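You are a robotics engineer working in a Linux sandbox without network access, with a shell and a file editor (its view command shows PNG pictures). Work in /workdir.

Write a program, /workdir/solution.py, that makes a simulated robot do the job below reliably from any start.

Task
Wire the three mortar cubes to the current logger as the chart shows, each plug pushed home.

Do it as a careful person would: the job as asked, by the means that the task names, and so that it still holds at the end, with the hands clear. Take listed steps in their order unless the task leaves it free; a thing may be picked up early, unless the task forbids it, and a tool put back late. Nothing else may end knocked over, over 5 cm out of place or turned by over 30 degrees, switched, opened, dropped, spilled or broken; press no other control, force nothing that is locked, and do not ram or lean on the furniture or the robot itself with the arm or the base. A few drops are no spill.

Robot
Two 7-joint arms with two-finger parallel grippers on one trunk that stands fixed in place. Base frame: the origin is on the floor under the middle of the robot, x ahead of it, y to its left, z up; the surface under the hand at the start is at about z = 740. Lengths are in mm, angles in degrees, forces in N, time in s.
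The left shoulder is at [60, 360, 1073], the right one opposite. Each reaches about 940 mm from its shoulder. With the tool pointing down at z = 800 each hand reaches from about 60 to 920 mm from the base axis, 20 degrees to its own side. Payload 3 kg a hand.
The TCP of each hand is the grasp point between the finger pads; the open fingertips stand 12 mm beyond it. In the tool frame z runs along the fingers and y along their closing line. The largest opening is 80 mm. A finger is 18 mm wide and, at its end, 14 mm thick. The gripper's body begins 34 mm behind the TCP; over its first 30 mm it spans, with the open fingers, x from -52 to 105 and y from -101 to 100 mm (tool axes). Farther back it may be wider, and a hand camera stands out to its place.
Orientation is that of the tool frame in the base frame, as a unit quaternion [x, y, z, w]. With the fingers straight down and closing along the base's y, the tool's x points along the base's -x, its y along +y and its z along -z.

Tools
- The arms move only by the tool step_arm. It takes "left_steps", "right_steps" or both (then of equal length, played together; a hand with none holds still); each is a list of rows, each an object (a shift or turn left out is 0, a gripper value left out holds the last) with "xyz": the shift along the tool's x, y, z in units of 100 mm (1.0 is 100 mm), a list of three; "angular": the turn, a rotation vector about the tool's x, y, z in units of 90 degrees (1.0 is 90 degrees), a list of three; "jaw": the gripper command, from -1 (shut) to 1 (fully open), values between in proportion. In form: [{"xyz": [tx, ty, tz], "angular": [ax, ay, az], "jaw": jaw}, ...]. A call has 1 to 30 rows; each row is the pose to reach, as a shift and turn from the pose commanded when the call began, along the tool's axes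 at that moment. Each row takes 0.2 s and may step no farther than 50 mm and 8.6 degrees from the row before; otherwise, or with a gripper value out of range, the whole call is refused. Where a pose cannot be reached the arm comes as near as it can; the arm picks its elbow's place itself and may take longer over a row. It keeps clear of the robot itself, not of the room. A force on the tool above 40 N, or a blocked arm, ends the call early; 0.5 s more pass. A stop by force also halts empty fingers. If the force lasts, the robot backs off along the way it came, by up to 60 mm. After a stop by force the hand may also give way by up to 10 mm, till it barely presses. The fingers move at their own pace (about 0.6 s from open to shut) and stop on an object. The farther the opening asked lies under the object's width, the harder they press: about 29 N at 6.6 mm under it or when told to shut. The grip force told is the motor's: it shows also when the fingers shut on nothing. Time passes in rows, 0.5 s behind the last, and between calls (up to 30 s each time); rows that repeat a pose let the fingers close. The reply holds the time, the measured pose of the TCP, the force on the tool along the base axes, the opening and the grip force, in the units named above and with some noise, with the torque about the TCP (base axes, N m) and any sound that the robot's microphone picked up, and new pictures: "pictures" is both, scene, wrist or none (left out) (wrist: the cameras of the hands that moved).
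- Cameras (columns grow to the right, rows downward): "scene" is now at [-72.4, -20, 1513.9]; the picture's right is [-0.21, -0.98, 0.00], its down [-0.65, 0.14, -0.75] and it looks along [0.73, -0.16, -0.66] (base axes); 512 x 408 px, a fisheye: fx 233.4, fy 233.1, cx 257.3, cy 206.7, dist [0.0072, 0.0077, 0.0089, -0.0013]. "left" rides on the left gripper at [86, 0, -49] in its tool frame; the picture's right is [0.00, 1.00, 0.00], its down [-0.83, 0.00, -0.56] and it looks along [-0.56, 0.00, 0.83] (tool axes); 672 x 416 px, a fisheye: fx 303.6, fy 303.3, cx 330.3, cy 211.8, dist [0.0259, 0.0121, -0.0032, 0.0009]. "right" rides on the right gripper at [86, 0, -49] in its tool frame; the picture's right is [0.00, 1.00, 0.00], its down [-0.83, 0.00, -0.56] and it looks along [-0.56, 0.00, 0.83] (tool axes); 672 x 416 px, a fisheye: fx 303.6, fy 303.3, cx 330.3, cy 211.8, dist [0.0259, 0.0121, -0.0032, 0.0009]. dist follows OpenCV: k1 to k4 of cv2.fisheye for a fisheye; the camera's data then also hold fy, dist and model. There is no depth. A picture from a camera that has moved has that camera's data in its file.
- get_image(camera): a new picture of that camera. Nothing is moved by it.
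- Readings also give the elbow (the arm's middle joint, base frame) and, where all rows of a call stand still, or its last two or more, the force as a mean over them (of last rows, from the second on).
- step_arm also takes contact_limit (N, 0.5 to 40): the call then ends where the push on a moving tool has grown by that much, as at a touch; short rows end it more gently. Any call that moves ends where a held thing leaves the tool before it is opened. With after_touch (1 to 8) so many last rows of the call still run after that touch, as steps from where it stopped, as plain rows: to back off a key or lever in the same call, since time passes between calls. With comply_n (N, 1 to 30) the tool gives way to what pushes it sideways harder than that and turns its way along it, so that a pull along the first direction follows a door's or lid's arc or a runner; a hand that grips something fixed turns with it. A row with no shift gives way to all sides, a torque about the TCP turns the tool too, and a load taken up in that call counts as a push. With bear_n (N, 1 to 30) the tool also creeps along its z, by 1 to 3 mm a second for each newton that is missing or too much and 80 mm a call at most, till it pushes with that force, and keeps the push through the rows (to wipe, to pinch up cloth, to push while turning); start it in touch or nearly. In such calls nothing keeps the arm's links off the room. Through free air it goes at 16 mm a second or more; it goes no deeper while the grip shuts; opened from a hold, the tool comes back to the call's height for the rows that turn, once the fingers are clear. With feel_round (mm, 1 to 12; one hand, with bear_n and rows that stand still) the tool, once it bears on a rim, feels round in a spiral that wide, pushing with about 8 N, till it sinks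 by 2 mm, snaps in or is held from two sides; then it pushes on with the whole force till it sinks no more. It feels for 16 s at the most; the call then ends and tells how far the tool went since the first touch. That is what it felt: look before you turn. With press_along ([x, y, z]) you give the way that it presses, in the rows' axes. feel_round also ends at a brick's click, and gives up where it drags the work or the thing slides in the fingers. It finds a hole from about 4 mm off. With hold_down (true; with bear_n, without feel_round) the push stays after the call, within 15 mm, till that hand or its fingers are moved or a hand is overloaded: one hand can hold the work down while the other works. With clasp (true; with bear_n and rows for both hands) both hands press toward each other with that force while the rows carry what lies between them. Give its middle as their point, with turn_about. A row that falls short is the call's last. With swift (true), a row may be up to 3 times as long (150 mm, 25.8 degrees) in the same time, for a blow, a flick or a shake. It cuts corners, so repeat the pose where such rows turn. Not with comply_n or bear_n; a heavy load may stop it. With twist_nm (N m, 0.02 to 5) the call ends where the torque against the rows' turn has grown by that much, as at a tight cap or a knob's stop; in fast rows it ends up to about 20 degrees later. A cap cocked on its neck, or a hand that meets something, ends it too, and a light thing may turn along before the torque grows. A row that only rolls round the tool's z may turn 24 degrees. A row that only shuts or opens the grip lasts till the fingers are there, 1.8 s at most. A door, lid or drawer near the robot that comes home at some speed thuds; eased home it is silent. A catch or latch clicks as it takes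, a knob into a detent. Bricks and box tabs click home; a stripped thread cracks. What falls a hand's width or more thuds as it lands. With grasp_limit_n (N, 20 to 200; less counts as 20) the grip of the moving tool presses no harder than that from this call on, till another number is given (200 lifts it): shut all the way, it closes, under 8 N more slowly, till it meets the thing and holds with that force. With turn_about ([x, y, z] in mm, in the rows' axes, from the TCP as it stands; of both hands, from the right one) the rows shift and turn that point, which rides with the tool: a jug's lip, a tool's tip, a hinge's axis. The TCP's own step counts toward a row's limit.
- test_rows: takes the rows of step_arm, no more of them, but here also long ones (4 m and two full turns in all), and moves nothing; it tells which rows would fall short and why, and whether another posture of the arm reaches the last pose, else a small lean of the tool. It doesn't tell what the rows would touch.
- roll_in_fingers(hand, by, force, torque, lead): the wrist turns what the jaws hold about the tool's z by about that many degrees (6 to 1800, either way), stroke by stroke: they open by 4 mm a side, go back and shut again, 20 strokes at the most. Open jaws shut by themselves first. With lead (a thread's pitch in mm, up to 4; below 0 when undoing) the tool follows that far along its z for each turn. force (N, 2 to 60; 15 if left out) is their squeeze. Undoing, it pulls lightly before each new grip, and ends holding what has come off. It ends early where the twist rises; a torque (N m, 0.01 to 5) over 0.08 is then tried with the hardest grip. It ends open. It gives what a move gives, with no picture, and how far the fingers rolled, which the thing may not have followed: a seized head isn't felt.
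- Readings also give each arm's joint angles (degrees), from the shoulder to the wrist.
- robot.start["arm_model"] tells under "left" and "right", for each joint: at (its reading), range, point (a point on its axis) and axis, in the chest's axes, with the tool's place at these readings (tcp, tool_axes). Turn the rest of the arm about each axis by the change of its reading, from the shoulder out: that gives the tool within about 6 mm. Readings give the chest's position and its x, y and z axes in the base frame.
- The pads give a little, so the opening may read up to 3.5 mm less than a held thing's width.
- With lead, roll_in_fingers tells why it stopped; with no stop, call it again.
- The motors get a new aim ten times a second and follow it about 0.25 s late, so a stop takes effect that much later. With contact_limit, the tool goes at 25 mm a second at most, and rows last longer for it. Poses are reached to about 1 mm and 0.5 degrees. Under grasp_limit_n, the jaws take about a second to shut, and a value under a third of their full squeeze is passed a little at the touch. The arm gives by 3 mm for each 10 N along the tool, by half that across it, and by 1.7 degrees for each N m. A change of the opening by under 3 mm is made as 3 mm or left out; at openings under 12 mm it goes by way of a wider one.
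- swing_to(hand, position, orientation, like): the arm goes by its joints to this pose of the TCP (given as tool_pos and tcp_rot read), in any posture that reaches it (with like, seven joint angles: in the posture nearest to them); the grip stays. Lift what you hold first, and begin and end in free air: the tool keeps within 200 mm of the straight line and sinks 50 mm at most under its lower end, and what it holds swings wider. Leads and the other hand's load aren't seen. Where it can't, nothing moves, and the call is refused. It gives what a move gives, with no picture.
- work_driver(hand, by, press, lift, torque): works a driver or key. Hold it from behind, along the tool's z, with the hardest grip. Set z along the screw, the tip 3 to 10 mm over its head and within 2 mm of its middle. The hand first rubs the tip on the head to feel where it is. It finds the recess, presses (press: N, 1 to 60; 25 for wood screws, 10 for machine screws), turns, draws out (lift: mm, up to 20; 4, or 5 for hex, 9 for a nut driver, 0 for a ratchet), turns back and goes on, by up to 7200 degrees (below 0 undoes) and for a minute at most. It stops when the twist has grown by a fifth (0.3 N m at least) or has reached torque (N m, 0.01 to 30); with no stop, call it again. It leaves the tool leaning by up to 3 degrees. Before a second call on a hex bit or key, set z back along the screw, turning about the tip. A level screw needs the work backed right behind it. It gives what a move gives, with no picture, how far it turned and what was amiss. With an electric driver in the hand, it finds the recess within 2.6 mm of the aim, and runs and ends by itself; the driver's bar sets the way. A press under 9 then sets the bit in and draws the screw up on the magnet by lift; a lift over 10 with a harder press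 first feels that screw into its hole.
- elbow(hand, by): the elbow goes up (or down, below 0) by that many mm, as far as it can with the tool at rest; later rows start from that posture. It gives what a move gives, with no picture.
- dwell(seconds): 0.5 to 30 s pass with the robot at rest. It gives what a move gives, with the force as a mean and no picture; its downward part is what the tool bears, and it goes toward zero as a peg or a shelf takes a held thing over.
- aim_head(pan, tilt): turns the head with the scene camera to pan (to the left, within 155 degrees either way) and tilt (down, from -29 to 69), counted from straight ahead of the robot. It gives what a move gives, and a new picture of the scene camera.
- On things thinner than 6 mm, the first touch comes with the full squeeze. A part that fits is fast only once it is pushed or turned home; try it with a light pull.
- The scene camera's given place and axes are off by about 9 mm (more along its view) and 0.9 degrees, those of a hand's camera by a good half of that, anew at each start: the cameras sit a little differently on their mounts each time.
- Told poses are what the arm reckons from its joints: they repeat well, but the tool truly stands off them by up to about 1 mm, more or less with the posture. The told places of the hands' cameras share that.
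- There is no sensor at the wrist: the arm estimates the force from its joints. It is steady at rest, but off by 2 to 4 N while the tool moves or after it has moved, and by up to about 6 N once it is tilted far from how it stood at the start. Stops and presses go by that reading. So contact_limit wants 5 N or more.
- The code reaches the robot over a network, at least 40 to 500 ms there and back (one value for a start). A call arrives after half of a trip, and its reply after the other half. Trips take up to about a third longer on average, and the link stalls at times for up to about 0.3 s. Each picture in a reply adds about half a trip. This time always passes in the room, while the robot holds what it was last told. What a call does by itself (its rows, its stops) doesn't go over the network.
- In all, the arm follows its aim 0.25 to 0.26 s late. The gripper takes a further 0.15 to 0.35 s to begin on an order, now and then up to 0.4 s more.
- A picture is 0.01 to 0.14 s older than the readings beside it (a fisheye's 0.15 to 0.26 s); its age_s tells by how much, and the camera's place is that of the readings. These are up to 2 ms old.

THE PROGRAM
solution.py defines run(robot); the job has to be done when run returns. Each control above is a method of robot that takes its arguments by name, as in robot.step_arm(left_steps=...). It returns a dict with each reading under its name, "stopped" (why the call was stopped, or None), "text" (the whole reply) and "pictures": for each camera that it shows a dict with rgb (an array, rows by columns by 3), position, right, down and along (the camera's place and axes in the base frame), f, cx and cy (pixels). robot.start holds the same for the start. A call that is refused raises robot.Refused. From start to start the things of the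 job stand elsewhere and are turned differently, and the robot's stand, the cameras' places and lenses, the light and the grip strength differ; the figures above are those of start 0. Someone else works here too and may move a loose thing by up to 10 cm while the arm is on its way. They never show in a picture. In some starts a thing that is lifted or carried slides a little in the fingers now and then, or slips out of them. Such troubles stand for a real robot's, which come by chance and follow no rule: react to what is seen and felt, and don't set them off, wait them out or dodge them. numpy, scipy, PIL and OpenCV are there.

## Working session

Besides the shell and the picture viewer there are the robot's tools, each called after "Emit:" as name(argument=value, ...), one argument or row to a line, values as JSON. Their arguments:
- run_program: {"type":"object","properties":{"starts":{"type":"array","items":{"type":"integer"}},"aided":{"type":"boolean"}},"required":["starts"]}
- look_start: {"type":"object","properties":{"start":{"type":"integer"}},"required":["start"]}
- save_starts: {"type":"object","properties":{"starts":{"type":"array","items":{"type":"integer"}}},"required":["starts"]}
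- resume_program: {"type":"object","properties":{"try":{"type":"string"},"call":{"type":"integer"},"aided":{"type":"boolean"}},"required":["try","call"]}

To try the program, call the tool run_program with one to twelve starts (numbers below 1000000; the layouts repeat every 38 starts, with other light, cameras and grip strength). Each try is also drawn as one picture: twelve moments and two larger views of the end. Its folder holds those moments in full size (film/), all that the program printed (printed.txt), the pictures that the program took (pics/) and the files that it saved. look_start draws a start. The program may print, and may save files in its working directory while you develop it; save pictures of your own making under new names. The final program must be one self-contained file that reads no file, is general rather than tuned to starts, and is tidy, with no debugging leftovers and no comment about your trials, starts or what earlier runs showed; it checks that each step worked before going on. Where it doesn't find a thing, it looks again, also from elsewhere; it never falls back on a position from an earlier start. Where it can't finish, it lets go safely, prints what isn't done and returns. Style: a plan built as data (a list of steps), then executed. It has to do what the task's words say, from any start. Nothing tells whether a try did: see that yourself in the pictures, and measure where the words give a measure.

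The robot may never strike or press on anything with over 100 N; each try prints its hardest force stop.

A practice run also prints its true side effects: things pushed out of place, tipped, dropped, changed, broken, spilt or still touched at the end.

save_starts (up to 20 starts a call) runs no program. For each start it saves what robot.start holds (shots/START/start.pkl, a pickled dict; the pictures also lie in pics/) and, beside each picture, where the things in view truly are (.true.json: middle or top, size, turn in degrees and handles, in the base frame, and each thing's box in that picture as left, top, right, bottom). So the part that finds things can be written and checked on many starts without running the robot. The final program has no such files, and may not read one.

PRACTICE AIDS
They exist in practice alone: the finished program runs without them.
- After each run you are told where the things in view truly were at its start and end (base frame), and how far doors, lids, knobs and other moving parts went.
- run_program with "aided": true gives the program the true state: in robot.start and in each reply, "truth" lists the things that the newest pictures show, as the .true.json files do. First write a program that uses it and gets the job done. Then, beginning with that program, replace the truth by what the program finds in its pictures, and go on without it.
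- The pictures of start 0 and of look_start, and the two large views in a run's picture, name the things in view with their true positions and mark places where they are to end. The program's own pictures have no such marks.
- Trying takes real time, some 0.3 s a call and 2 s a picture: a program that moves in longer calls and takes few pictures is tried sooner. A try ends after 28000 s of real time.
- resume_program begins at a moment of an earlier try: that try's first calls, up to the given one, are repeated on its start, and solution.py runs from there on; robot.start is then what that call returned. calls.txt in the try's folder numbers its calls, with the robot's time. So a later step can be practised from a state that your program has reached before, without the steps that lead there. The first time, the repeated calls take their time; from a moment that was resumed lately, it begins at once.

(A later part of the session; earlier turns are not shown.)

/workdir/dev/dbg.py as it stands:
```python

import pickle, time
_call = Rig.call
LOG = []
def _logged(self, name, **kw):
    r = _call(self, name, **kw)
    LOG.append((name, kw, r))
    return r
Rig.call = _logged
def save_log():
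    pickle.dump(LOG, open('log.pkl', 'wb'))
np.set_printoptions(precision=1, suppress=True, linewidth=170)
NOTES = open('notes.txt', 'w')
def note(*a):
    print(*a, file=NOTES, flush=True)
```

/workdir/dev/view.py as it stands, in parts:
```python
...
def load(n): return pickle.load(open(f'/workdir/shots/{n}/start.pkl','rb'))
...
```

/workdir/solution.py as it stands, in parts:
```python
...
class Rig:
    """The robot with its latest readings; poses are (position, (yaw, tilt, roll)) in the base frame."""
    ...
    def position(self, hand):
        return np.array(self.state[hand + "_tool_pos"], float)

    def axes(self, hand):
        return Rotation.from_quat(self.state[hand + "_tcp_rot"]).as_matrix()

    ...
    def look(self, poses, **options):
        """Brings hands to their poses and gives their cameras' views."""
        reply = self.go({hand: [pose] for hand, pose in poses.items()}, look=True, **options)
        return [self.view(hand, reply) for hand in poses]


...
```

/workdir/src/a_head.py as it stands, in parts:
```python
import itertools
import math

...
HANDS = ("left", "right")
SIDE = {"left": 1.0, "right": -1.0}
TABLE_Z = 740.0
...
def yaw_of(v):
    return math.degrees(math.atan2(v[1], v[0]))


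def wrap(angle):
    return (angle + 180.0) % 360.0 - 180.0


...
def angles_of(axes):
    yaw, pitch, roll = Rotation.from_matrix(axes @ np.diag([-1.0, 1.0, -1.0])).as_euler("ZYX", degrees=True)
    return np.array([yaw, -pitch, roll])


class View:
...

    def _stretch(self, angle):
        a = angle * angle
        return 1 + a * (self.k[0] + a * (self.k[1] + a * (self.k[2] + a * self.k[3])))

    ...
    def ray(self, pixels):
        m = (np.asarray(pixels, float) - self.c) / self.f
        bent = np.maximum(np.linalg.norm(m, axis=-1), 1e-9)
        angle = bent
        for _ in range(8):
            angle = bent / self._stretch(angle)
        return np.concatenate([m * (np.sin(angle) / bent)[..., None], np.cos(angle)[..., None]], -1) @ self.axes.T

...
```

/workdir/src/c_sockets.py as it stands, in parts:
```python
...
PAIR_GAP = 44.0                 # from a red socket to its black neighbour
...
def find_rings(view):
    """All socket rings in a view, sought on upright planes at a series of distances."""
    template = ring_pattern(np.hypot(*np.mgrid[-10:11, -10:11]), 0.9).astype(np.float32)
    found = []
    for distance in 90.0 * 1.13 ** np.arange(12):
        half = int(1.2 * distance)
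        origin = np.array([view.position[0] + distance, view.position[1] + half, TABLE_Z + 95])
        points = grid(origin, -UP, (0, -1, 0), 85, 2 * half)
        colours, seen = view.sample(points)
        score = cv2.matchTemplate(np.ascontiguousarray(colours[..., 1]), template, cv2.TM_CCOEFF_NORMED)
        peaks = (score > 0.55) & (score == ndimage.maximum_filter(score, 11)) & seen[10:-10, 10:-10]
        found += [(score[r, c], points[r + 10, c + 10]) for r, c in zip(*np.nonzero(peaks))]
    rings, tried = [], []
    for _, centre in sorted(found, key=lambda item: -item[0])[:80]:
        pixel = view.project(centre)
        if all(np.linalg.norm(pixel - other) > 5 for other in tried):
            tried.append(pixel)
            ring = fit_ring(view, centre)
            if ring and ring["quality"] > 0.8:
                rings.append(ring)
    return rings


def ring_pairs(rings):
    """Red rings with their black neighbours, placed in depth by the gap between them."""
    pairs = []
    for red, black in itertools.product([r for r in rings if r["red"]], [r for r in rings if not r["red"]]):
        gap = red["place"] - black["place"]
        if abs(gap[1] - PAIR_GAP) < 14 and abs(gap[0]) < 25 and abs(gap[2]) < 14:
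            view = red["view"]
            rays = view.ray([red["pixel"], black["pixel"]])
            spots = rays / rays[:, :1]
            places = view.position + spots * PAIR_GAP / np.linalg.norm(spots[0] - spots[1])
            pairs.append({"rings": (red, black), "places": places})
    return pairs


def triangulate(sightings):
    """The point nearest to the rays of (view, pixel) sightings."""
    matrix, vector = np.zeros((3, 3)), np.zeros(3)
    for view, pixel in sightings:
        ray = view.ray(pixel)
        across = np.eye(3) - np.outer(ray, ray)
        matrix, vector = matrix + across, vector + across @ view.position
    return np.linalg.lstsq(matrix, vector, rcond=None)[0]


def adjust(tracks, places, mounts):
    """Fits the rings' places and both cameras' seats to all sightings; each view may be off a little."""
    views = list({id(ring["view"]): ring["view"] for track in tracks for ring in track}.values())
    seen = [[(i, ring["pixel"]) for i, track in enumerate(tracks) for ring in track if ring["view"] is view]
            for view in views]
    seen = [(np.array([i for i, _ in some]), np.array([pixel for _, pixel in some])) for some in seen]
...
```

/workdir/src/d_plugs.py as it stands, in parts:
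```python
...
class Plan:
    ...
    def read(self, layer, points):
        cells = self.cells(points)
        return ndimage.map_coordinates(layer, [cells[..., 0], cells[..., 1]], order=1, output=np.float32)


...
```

View /workdir/dev/m0.png

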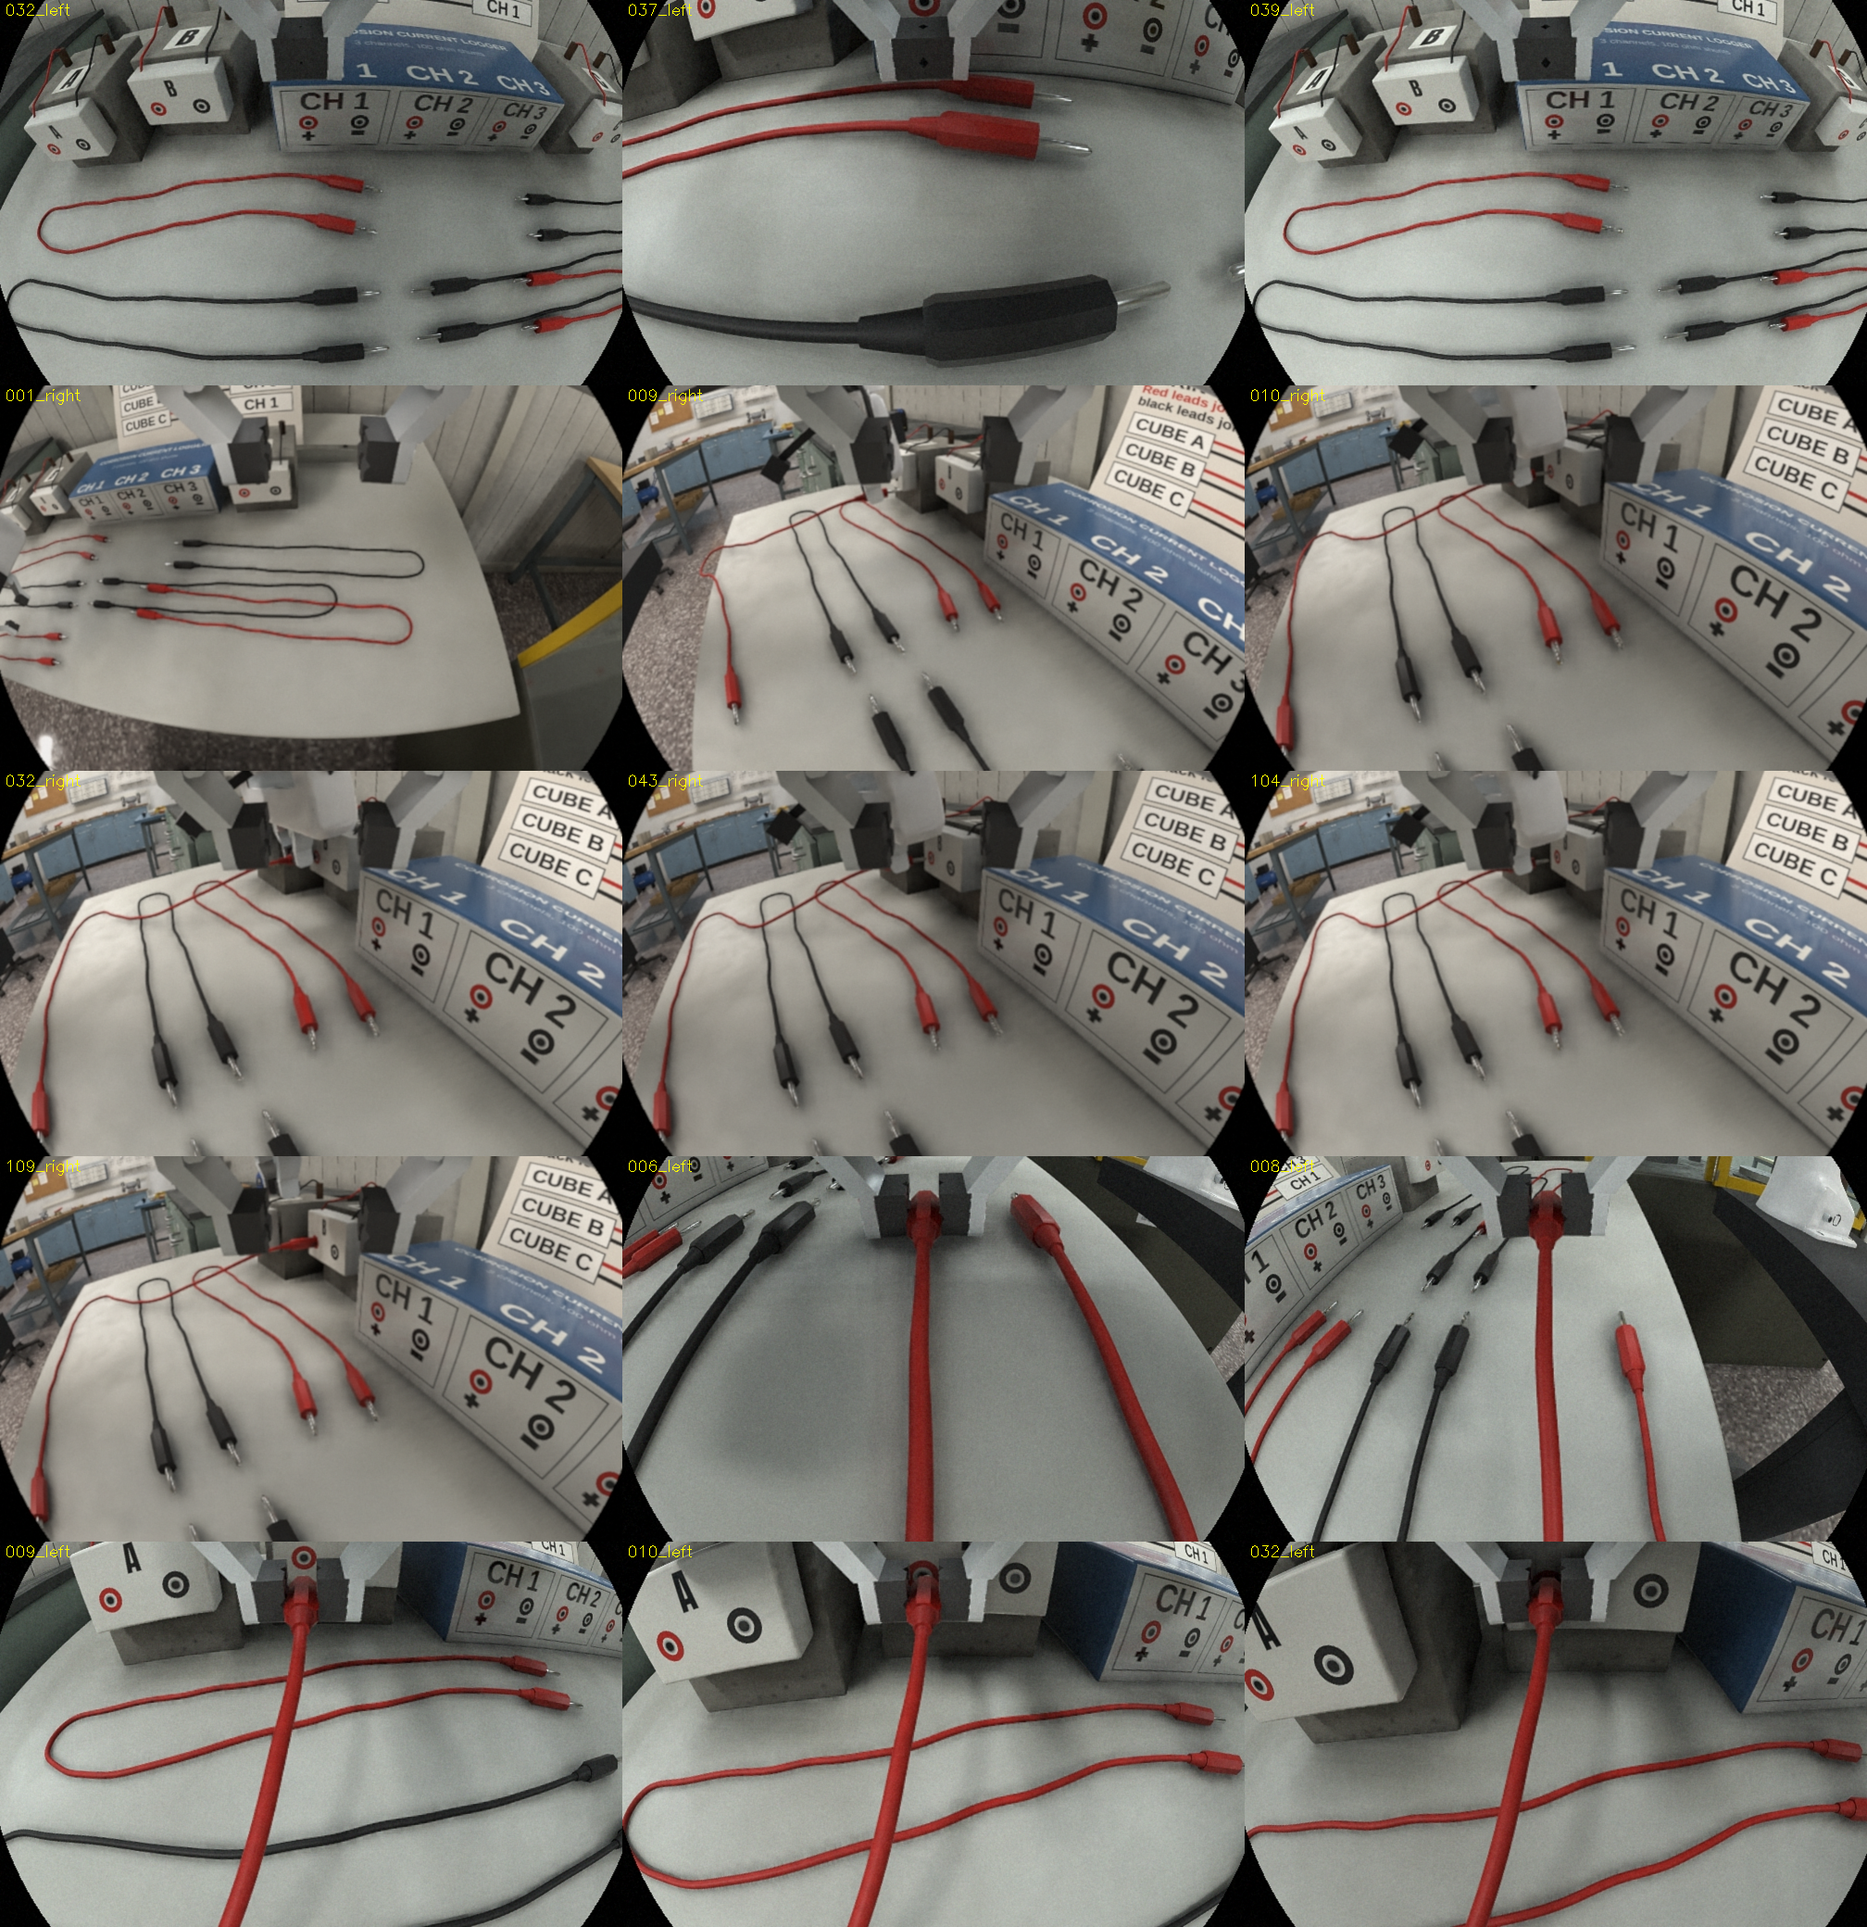

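```bash
cd /workdir && cut -c1-420 runs/005_start0/notes.txt; cat runs/007_start19/notes.txt | cut -c1-500; cat runs/006_start*/notes.txt
```

```text
above t 3.2 [459.5  20.9 824.6] [-83.9   9.9  -0. ] F [-0.8  1.1  1.7] w 29.6 0.1 None ["right joints allow a turn about the tool's z of: [170.0, -250.0]"]
low t 5.1 [459.4  20.5 762.2] [-83.8   9.9  -0. ] F [-1.   0.   1.8] w 29.6 0.0 None []
touch t 7.2 [460.3  20.1 754. ] [-84.2   9.9  -0. ] F [-1.3  0.7  2.8] w 29.6 0.0 stopped in row 7 (left hand): the force on the tool changed by as much as was asked; the commanded pose now lies on the row's line, as far along as the tool got ["stopped in row 7 (left hand): the force on the tool changed by as much as was asked; the commanded pose now lies on the row's line, as far along as the tool got"]
grasp pose t 8.3 [459.3  20.4 754. ] [-84.2   9.9  -0. ] F [-0.9  0.7  1.5] w 29.6 0.2 None []
closed t 10.8 [459.5  21.  754.3] [-84.   10.3  -0.1] F [-0.7  0.6  1.7] w 10.1 29.3 None []
tip in tool [-34.9   0.1  15.3] [-1.  -0.   0.2]
lifted t 12.4 [459.8  20.2 824.4] [-83.9  10.3  -0.1] F [ 0.3  0.3 -1.1] w 10.1 28.9 None []
front t 15.8 [601.6 178.5 809.9] [-3.5 10.2  0.1] F [-0.8 -0.7 -0.5] w 10.1 28.9 None ["right joints allow a turn about the tool's z of: [190.0, -220.0]"]
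near t 17.6 [657.5 174.8 808.4] [-3.6 10.2  0.1] F [0.  0.  0.5] w 10.1 28.7 None ["right joints allow a turn about the tool's z of: [190.0, -220.0]"]
near t 19.1 [657.4 174.7 808.4] [-3.1  9.6  0.1] F [-1.1 -0.5  0.1] w 10.1 29.3 None []
dep -2 -1.9 t 20.4 [659.6 175.5 809.3] [-3.1 10.2  0. ] F [-1.1  0.2 -0.9] w 10.1 28.8 None []
dep 0 -0.1 t 21.6 [661.4 175.5 809.2] [-3.4 10.1 -0.4] F [-0.8  2.1  0.4] w 10.1 29.0 None []
dep 2 2.6 t 22.9 [664.1 175.4 808.8] [-3.  10.   0.3] F [ 0.3  4.5 -0.2] w 10.1 29.2 None []
dep 4 3.3 t 24.2 [664.8 175.2 808.8] [-3.2  9.9 -0.1] F [-1.2  6.9  0.6] w 10.1 28.7 None []
dep 6 5.2 t 25.4 [666.7 175.2 808.8] [-3.2  9.8 -0.1] F [-4.5  7.1  2.5] w 10.1 29.0 None []
dep 8 7.9 t 26.7 [669.4 175.1 808.7] [-3.2 10.2  0.1] F [-3.2  6.6  1.4] w 10.1 29.6 None []
dep 10 10.1 t 28.0 [671.6 174.6 808.4] [-3.1 10.2  0. ] F [-5.7  8.2  1.4] w 10.1 28.7 None []
dep 12 11.2 t 29.3 [672.7 174.2 809. ] [-3.6  9.6  0.3] F [-8.5  8.6  1.8] w 10.1 29.5 None []
dep 14 12.9 t 30.6 [674.3 173.  808.8] [-3.7  9.8 -0.1] F [-9.5  5.7  1.4] w 10.1 28.9 None []
dep 16 16.6 t 31.8 [678.  172.7 808.7] [-3.3 10.3  0.1] F [-10.8   4.4   0.9] w 10.1 29.1 None []
dep 18 18.4 t 33.1 [679.8 173.  809.1] [-3.2 10.1 -0.1] F [-10.5   1.3   2.3] w 10.1 29.0 None []
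dep 20 19.9 t 34.4 [681.4 173.9 809.3] [-3.2 10.3  0.1] F [-8.7  1.3  3.2] w 10.1 28.6 None []
dep 22 22.4 t 35.7 [683.9 174.2 809.5] [-3.4  9.7  0.5] F [-9.4  0.2  2.6] w 10.1 28.8 None []
dep 24 23.5 t 37.0 [685.  173.9 809.5] [-2.8 10.3  0.3] F [-12.8   1.4   4.7] w 10.1 28.9 None []
dep 26 24.4 t 38.2 [685.9 173.2 809.7] [-3.  10.   0.1] F [-18.8   3.3   7.8] w 10.1 29.0 None []
out 18 23.6 t 40.8 [685.1 173.5 809.8] [-3.9 10.3  0.4] F [-1.3  0.   5.3] w 10.1 28.5 None []
out 16 17.8 t 42.0 [679.3 173.6 809.4] [-3.8 10.  -0.5] F [ 3.9 -1.8  6.2] w 10.1 28.8 None []
out 14 14.1 t 43.3 [675.6 173.9 808.8] [-3.3 10.2 -0.9] F [ 5.1 -1.8  5.6] w 10.1 28.9 None []
out 12 11.1 t 44.6 [672.6 174.  808.6] [-3.2  9.9 -0.3] F [ 2.7 -1.8  4.5] w 10.1 28.6 None []
out 10 10.4 t 45.9 [671.9 173.9 808.8] [-3.2 10.  -0.3] F [ 4.  -1.7  3.8] w 10.1 29.0 None []
out 6 4.4 t 47.2 [665.9 174.3 808.4] [-3.4  9.8  0.2] F [ 1.1 -1.7  4.4] w 10.1 29.1 None []
out 2 0.8 t 48.4 [662.4 177.  805.3] [-3.4  9.8  0.2] F [-1.4  0.2  1.7] w 10.1 28.8 None []
out -4 -4.2 t 49.8 [657.3 175.1 808.1] [-3.4  9.8  0.2] F [-0.4 -0.1  0.8] w 10.1 29.1 None []
try 1 0 12.3 t 55.5 [673.8 174.7 808. ] [-3.1 10.  -0.1] F [-5.4 -0.5  1.1] w 10.1 28.8 None []
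try 2 0 9.7 t 61.1 [671.3 175.6 808.3] [-3.4  9.9 -0.2] F [ 0.6 -0.4 -3.7] w 10.1 29.0 stopped in row 8 (left hand): the force on the tool changed by as much as was asked; the commanded pose now lies on the row's line, as far along as the tool got ["stopped in row 8 (left hand): the force on the tool changed by as much as was asked; the commanded pose now lies on the row's line, as far along as the tool got"]
try 3 0 9.9 t 67.0 [671.5 176.  808.6] [-3.6 10.   0.1] F [ 2.2 -1.1 -2.3] w 10.1 28.8 stopped in row 8 (left hand): the force on the tool changed by as much as was asked; the commanded pose now lies on the row's line, as far along as the tool got ["stopped in row 8 (left hand): the force on the tool changed by as much as was asked; the commanded pose now lies on the row's line, as far along as the tool got"]
try -1 0 2.1 t 72.3 [663.5 173.3 809.1] [-3.1 10.   0.2] F [-1.9  0.4  0. ] w 10.1 28.8 stopped in row 5 (left hand): the force on the tool changed by as much as was asked; the commanded pose now lies on the row's line, as far along as the tool got ["stopped in row 5 (left hand): the force on the tool changed by as much as was asked; the commanded pose now lies on the row's line, as far along as the tool got"]
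try -2 0 3.3 t 77.5 [664.7 172.3 809.2] [-2.9 10.3 -0.5] F [ 0.1 -0.1 -1.3] w 10.1 29.0 stopped in row 6 (left hand): the force on the tool changed by as much as was asked; the commanded pose now lies on the row's line, as far along as the tool got ["stopped in row 6 (left hand): the force on the tool changed by as much as was asked; the commanded pose now lies on the row's line, as far along as the tool got"]
try -3 0 5.6 t 82.6 [667.  172.6 808.5] [-3.4 10.2 -0.3] F [-1.5  0.5 -0.7] w 10.1 29.2 stopped in row 7 (left hand): the force on the tool changed by as much as was asked; the commanded pose now lies on the row's line, as far along as the tool got ["stopped in row 7 (left hand): the force on the tool changed by as much as was asked; the commanded pose now lies on the row's line, as far along as the tool got"]
try 0 1 6.6 t 88.1 [668.1 175.1 809.7] [-3.4 10.1  0.2] F [-0.5  0.7 -1.1] w 10.1 29.3 stopped in row 8 (left hand): the force on the tool changed by as much as was asked; the commanded pose now lies on the row's line, as far along as the tool got ["stopped in row 8 (left hand): the force on the tool changed by as much as was asked; the commanded pose now lies on the row's line, as far along as the tool got"]
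try 0 2 6.1 t 93.6 [667.6 174.1 810.8] [-3.2 10.1  0.2] F [-0.8 -1.6 -1.1] w 10.1 28.7 stopped in row 7 (left hand): the force on the tool changed by as much as was asked; the commanded pose now lies on the row's line, as far along as the tool got ["stopped in row 7 (left hand): the force on the tool changed by as much as was asked; the commanded pose now lies on the row's line, as far along as the tool got"]
try 0 3 6.6 t 98.7 [668.1 174.4 811.9] [-3.2 10.1  0.2] F [-1.6  0.8  2.1] w 10.1 29.1 stopped in row 6 (left hand): the force on the tool changed by as much as was asked; the commanded pose now lies on the row's line, as far along as the tool got ["stopped in row 6 (left hand): the force on the tool changed by as much as was asked; the commanded pose now lies on the row's line, as far along as the tool got"]
try 0 -1 13.2 t 104.2 [674.8 175.7 808.2] [-3.1 10.  -0.3] F [-4.9  1.6  1.7] w 10.1 28.8 None []
try 0 -2 7.9 t 109.7 [669.5 175.5 806.7] [-3.4  9.8  0.2] F [-1.6  1.1 -0.4] w 10.1 28.7 stopped in row 7 (left hand): the force on the tool changed by as much as was asked; the commanded pose now lies on the row's line, as far along as the tool got ["stopped in row 7 (left hand): the force on the tool changed by as much as was asked; the commanded pose now lies on the row's line, as far along as the tool got"]
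try 0 -3 7.4 t 115.0 [668.9 174.8 805.3] [-3.3 10.2  0.1] F [-2.7  0.7  1.2] w 10.1 28.8 stopped in row 7 (left hand): the force on the tool changed by as much as was asked; the commanded pose now lies on the row's line, as far along as the tool got ["stopped in row 7 (left hand): the force on the tool changed by as much as was asked; the commanded pose now lies on the row's line, as far along as the tool got"]
feel 29.1 t 123.8 [690.6 173.6 808.9] [-3.5  8.   2.4] F [-0.7  0.4 -0.6] w 10.1 29.5 stopped in row 10 (left hand): it sank and bears again, or is held from two sides; the commanded pose is now the measured one ['the left tool went since the first touch: [20.7, -3.6, -1.7]', 'heard: snap', 'stopped in row 10 (left hand): it sank and bears again, or is held from two sides; the commanded pose is now the measured one']
open t 125.7 [690.5 173.5 808.9] [-3.5  8.   2.4] F [-0.3  0.9  1. ] w 24.2 0.1 None []
end t 126.9 [671.  175.3 868.6] [-3.5  8.   2.4] F [0.5 0.5 0.7] w 24.2 0.0 None ["right joints allow a turn about the tool's z of: [190.0, -220.0]"]
at t 2.4 [ 673.1 -231.   804.8] [-30.8  19.8  -0. ] F [ 1.   1.  -0.5] w 0.0 []
pressed t 6.3 [ 697.  -242.7  804.9] [-29.8  19.4  -0.2] F [-18.9  11.1   3.2] w 0.0 []
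rest t 7.3 [ 697.  -242.7  804.9] [-29.8  19.4  -0.2] F [-18.7  11.    3.3] w 0.0 []
back t 8.3 [ 686.6 -239.   804.7] [-30.9  19.8  -0. ] F [ 1.3  0.9 -1.6] w 0.0 []
[array([ 713.1, -237.3,  800. ]), array([ 693.1, -276.4,  800. ])]
[ 703.1 -256.9  800. ] -27.124447226585417
at t 12.8 [ 683.6 -247.3  804.9] [-27.2  20.2   0.1] F [ 1.1 -0.4 -0.8] w 0.0 []
pressed t 16.4 [ 696.  -252.6  802.6] [-26.5  19.4  -0.2] F [-18.2   7.9   0.2] w 0.0 []
rest t 17.5 [ 696.  -252.6  802.6] [-26.5  19.4  -0.2] F [-18.2   7.8   0.1] w 0.0 []
back t 18.5 [ 685.3 -248.1  805.2] [-27.1  20.2   0.2] F [ 1.1  1.4 -0.4] w 0.0 []
[array([ 711.5, -245.4,  800. ]), array([ 693.2, -285.3,  800. ])]
[ 702.4 -265.3  800. ] -24.6843763549156
at t 22.9 [ 682.2 -256.6  803.9] [-24.7  19.8  -0.1] F [ 0.8  1.5 -0.8] w 0.0 []
pressed t 24.3 [ 692.4 -260.4  803.9] [-24.7  19.8  -0.1] F [ 0.1  1.4 -0.2] w 9.9 ['stops so far: 1, the hardest at 40 N', 'stopped in row 4 (right hand): the force on the tool passed its limit at 40 N (the readings are from after the stop); the commanded pose is now the measured one']
rest t 25.3 [ 692.5 -260.3  804.2] [-24.7  19.8  -0.1] F [-0.2  1.3 -0.2] w 0.0 ['stops so far: 1, the hardest at 40 N']
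back t 26.3 [ 674.1 -252.1  804.4] [-24.9  19.8   0. ] F [ 3.1  0.8 -0.8] w 0.0 ['stops so far: 1, the hardest at 40 N']
[array([ 712. , -245.5,  800. ]), array([ 693.4, -285.4,  800. ])]
[ 702.7 -265.4  800. ] -24.94102628282036
over t 30.4 [ 762.1 -293.   861.5] [-0.1  9.8 -0.1] F [-0.2 -1.  -0.6] w 0.0 ['stops so far: 1, the hardest at 40 N']
down t 32.6 [ 762.2 -293.7  854.3] [-0.1 10.1  0. ] F [-4.9 -1.5 22.2] w 0.0 ['stops so far: 1, the hardest at 40 N']
dragged t 35.1 [ 743.9 -293.2  854.4] [-0.1 11.1  0. ] F [14.9 -0.6 21. ] w 0.0 ['stops so far: 1, the hardest at 40 N']
[array([ 661.7, -116. ,  800. ]), array([ 688.5, -285.6,  800. ]), array([ 659.4, -154.3,  800. ]), array([ 706.3, -245.4,  800. ])]
A -19:2 -15:0 -12:7 -9:18 -8:7 
B -20:0 -15:2 -12:9 -11:22 -11:3 
L -21:1 -14:1 -12:7 -8:14 -0:14 5:14 9:14 14:17 15:4 
C -20:1 -14:1 -12:6 -4:5 -0:7 5:8 10:8 15:7 20:6 23:10 25:27 
A -20:0 -15:1 -12:6 -5:7 -1:8 7:5 9:5 15:7 20:8 25:7 29:7 36:8 40:7 45:8 47:15 48:34 
B -19:2 -16:2 -11:7 -10:21 -10:2 
L -20:1 -15:1 -12:6 -9:12 -0:14 4:16 10:17 10:29 
C -20:0 -16:-0 -12:7 -5:6 -0:6 5:7 10:8 16:7 18:9 20:25 
```

```bash
cd /workdir && python3 - <<'E'
import pickle,numpy as np
L=pickle.load(open('runs/005_start0/log.pkl','rb'))
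for n,kw,r in L:
    if 'feel_round' in kw:
        print({k:v for k,v in r.items() if k not in('text','pictures')}); print(r['text'])
for s in (0,5,17,30):
    d=pickle.load(open(f'shots/{s}/start.pkl','rb'))
    print(d['chest position'] if 'chest position' in d else [k for k in d])
print(d['arm_model'])
import json,glob
z=set()
for f in glob.glob('shots/*/pics/*.true.json'):
    for t in json.load(open(f))['things']:
        if 'plug' in t['name']: z.add(tuple(t['foot_top_z']))
print(z)
E
```

```text
{'stopped': 'stopped in row 10 (left hand): it sank and bears again, or is held from two sides; the commanded pose is now the measured one', 't': 123.8, 'left_tool_pos': [690.6, 173.6, 808.9], 'left_tcp_rot': [0.029, 0.997, 0.019, 0.07], 'left_contact_force': [-0.7, 0.4, -0.6], 'left_mean force': [-9.55, 0.31, 0.63], 'left_ft_torque': [0.02, 0.14, -0.08], 'left_gripper_width': 10.1, 'left_grip_force': 29.5, 'left_joint angles': [29.3, 38.6, -12.5, 107.6, 7.0, 27.8, 10.6], 'left_elbow': [296.1, 248.0, 1270.0], 'right_tool_pos': [600.3, -20.0, 869.6], 'right_tcp_rot': [-0.492, 0.853, 0.087, 0.149], 'right_contact_force': [-0.7, -1.3, -0.4], 'right_mean force': [-0.58, -1.21, -0.21], 'right_ft_torque': [-0.07, -0.02, 0.07], 'right_gripper_width': 30.4, 'right_grip_force': 0.1, 'right_joint angles': [21.0, 27.1, 11.4, 120.1, 16.3, 16.5, -44.5], 'right_elbow': [256.2, -267.0, 1318.0], "left joints allow a turn about the tool's z of": [260.0, -130.0], 'the left tool went since the first touch': [20.7, -3.6, -1.7], 'chest position': [0.0, 0.1, 1073.0], 'chest axes': [[1.0, 0.0, -0.0001], [0.0, 1.0, 0.0], [0.0001, 0.0, 1.0]], 'head pan, tilt': [-12.3, 41.3], 'heard': 'snap', 'stopped in row 10 (left hand)': 'it sank and bears again, or is held from two sides; the commanded pose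 is now the measured one'}
t: 123.8
left_tool_pos: [690.6, 173.6, 808.9]
left_tcp_rot: [0.029, 0.997, 0.019, 0.07]
left_contact_force: [-0.7, 0.4, -0.6]
left_mean force: [-9.55, 0.31, 0.63]
left_ft_torque: [0.02, 0.14, -0.08]
left_gripper_width: 10.1
left_grip_force: 29.5
left_joint angles: [29.3, 38.6, -12.5, 107.6, 7.0, 27.8, 10.6]
left_elbow: [296.1, 248.0, 1270.0]
right_tool_pos: [600.3, -20.0, 869.6]
right_tcp_rot: [-0.492, 0.853, 0.087, 0.149]
right_contact_force: [-0.7, -1.3, -0.4]
right_mean force: [-0.58, -1.21, -0.21]
right_ft_torque: [-0.07, -0.02, 0.07]
right_gripper_width: 30.4
right_grip_force: 0.1
right_joint angles: [21.0, 27.1, 11.4, 120.1, 16.3, 16.5, -44.5]
right_elbow: [256.2, -267.0, 1318.0]
left joints allow a turn about the tool's z of: [260.0, -130.0]
the left tool went since the first touch: [20.7, -3.6, -1.7]
chest position: [0.0, 0.1, 1073.0]
chest axes: [[1.0, 0.0, -0.0001], [0.0, 1.0, 0.0], [0.0001, 0.0, 1.0]]
head pan, tilt: [-12.3, 41.3]
heard: snap
stopped in row 10 (left hand): it sank and bears again, or is held from two sides; the commanded pose is now the measured one
[0.0, 0.0, 1073.2]
[-0.1, -0.0, 1073.0]
[-0.1, 0.0, 1073.1]
[0.1, 0.2, 1073.0]
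{'left': {'at': [13.51, -2.1, 5.26, 113.85, 0.2, 68.21, 18.63], 'range': [[-164.0, 164.0], [-99.0, 99.0], [-164.0, 164.0], [6.0, 174.0], [-164.0, 164.0], [-33.0, 179.0], [-209.0, 119.0]], 'point': [[60.0, 360.0, 0.0], [60.0, 360.0, 0.0], [48.7, 362.7, 315.8], [126.8, 336.2, 318.8], [493.5, 211.8, 253.1], [493.5, 211.8, 253.1], [576.9, 183.6, 146.1]], 'axis': [[0.0, 0.0, -1.0], [0.2337, 0.9723, 0.0], [0.0357, -0.0086, -0.9993], [0.3217, 0.9468, 0.0034], [-0.8798, 0.2976, 0.3707], [0.3205, 0.9473, 0.0001], [-0.0005, 0.0, 1.0]], 'slides': [False, False, False, False, False, False, False], 'tcp': [577.0, 183.6, 46.1], 'tool_axes': [[-1.0, 0.0011, -0.0005], [0.0011, 1.0, 0.0], [0.0005, 0.0, -1.0]]}, 'right': {'at': [11.38, -19.19, 7.18, 143.37, 2.83, 55.73, 16.56], 'range': [[-164.0, 164.0], [-99.0, 99.0], [-164.0, 164.0], [6.0, 174.0], [-164.0, 164.0], [-33.0, 179.0], [-209.0, 119.0]], 'point': [[60.0, -360.0, 0.0], [60.0, -360.0, 0.0], [-41.8, -380.5, 298.4], [31.9, -355.1, 325.3], [379.4, -247.5, 177.1], [379.4, -247.5, 177.1], [463.7, -222.5, 70.1]], 'axis': [[0.0, 0.0, 1.0], [-0.1973, 0.9803, 0.0], [-0.3222, -0.0649, 0.9444], [-0.3115, 0.9493, -0.0411], [0.7919, 0.2355, -0.5634], [-0.2852, 0.9585, -0.0003], [-0.0003, -0.0004, -1.0]], 'slides': [False, False, False, False, False, False, False], 'tcp': [463.6, -222.5, -29.9], 'tool_axes': [[-1.0, -0.0002, 0.0003], [-0.0002, 1.0, -0.0004], [-0.0003, -0.0004, -1.0]]}}
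{(737.0, 756.0), (739.0, 752.0), (738.0, 755.0), (738.0, 754.0), (739.0, 754.0), (740.0, 752.0), (739.0, 756.0), (740.0, 751.0), (739.0, 753.0)}
```

```bash
cd /workdir && python3 - <<'E'
s=open('src/c_sockets.py').read()
a=s.index('def ring_pairs'); b=s.index('def triangulate')
s=s[:a]+'''def ring_pairs(rings):
    """Red rings with their black neighbours, placed by the gap between them and by their being level."""
    pairs = []
    for red, black in itertools.product([r for r in rings if r["red"]], [r for r in rings if not r["red"]]):
        gap = red["place"] - black["place"]
        if abs(gap[1] - PAIR_GAP) < 24 and abs(gap[0]) < 45 and abs(gap[2]) < 24:
            view = red["view"]
            rays = view.ray([red["pixel"], black["pixel"]])
            spots = rays / -rays[:, 2:]
            places = view.position + spots * PAIR_GAP / np.linalg.norm(spots[0] - spots[1])
            if 22 < places[0, 2] - TABLE_Z < 78 and abs(wrap(yaw_of(places[0] - places[1]) - 90)) < 55:
                pairs.append({"rings": (red, black), "places": places})
    return pairs


def pair_groups(views):
    """The sightings of each pair of sockets, from left to right, with the nearest sighting first."""
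    pairs = [pair for view in views for pair in ring_pairs(view.rings)]
    groups = []
    for pair in sorted(pairs, key=lambda p: np.linalg.norm(p["places"][0] - p["rings"][0]["view"].position)):
        near = [g for g in groups if (np.abs((g[0]["places"] - pair["places"]).mean(0)) < (45, 35, 30)).all()]
        if near:
            near[0].append(pair)
        else:
            groups.append([pair])
    return sorted(groups, key=lambda group: -group[0]["places"][0, 1])


'''+s[b:]
s=s.replace("np.arange(12):","np.arange(15):")
open('src/c_sockets.py','w').write(s)
s=open('src/a_head.py').read()
s=s.replace("import itertools\n","import functools\nimport itertools\n")
s=s.replace('''    def _stretch(self''','''    @functools.cached_property
    def rings(self):
        return find_rings(self)

    def _stretch(self''')
open('src/a_head.py','w').write(s)
E
cat > dev/e6.py <<'E'

def run(robot):
    rig = Rig(robot)
    for x in (480, 600):
        views = rig.look({h: ((x, 160 * SIDE[h], 980), (0, 25, 0)) for h in HANDS})
        G = pair_groups(views)
        note([g[0]['places'].mean(0) for g in G])
        if len(G) >= 4: break
    P = np.array([g[0]['places'].mean(0) for g in G])
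    low = P[P[:, 2] < 790]
    front = np.array([np.median(P[:, 0]), low[:, 1].mean() if len(low) else P[:,1].mean(), 740])
    note(front, P[:,0].min())
    def at(back, left, up): return front + [-back, left, up]
    V = [((120, 40, 150, 0, 0, 0), (120, -260, 150, 0, 0, 0)),
         ((130, 290, 150, 0, 0, 0), (120, -40, 150, 0, 0, 0)),
         ((150, 300, 140, -35, 15, 0), (140, -150, 140, 35, 15, 0)),
         ((140, 180, 150, 35, 0, 0), (140, -180, 150, -35, 0, 0)),
         ((160, 200, 160, 0, 20, -20), (160, -160, 160, 0, 20, 20)),
         ((60, 60, 220, 0, 45, 0), (100, -330, 220, 0, 20, 0)),
         ((100, 330, 220, 0, 20, 0), (60, -60, 220, 0, 45, 0)),
         ((115, 160, 260, 0, -18, 0), (115, -160, 260, 0, -18, 0)),
         ]
    for l, r in V:
        rig.look({'left': (at(*l[:3]), l[3:]), 'right': (at(*r[:3]), r[3:])})
        note(rig.state['stopped'], [(rig.position(h) - at(*v[:3]), angles_of(rig.axes(h)) - v[3:]) for h, v in zip(HANDS, (l, r))])
    save_log()
E
cat src/*.py dev/dbg.py dev/e6.py > solution.py
```

```text
(no output)
```

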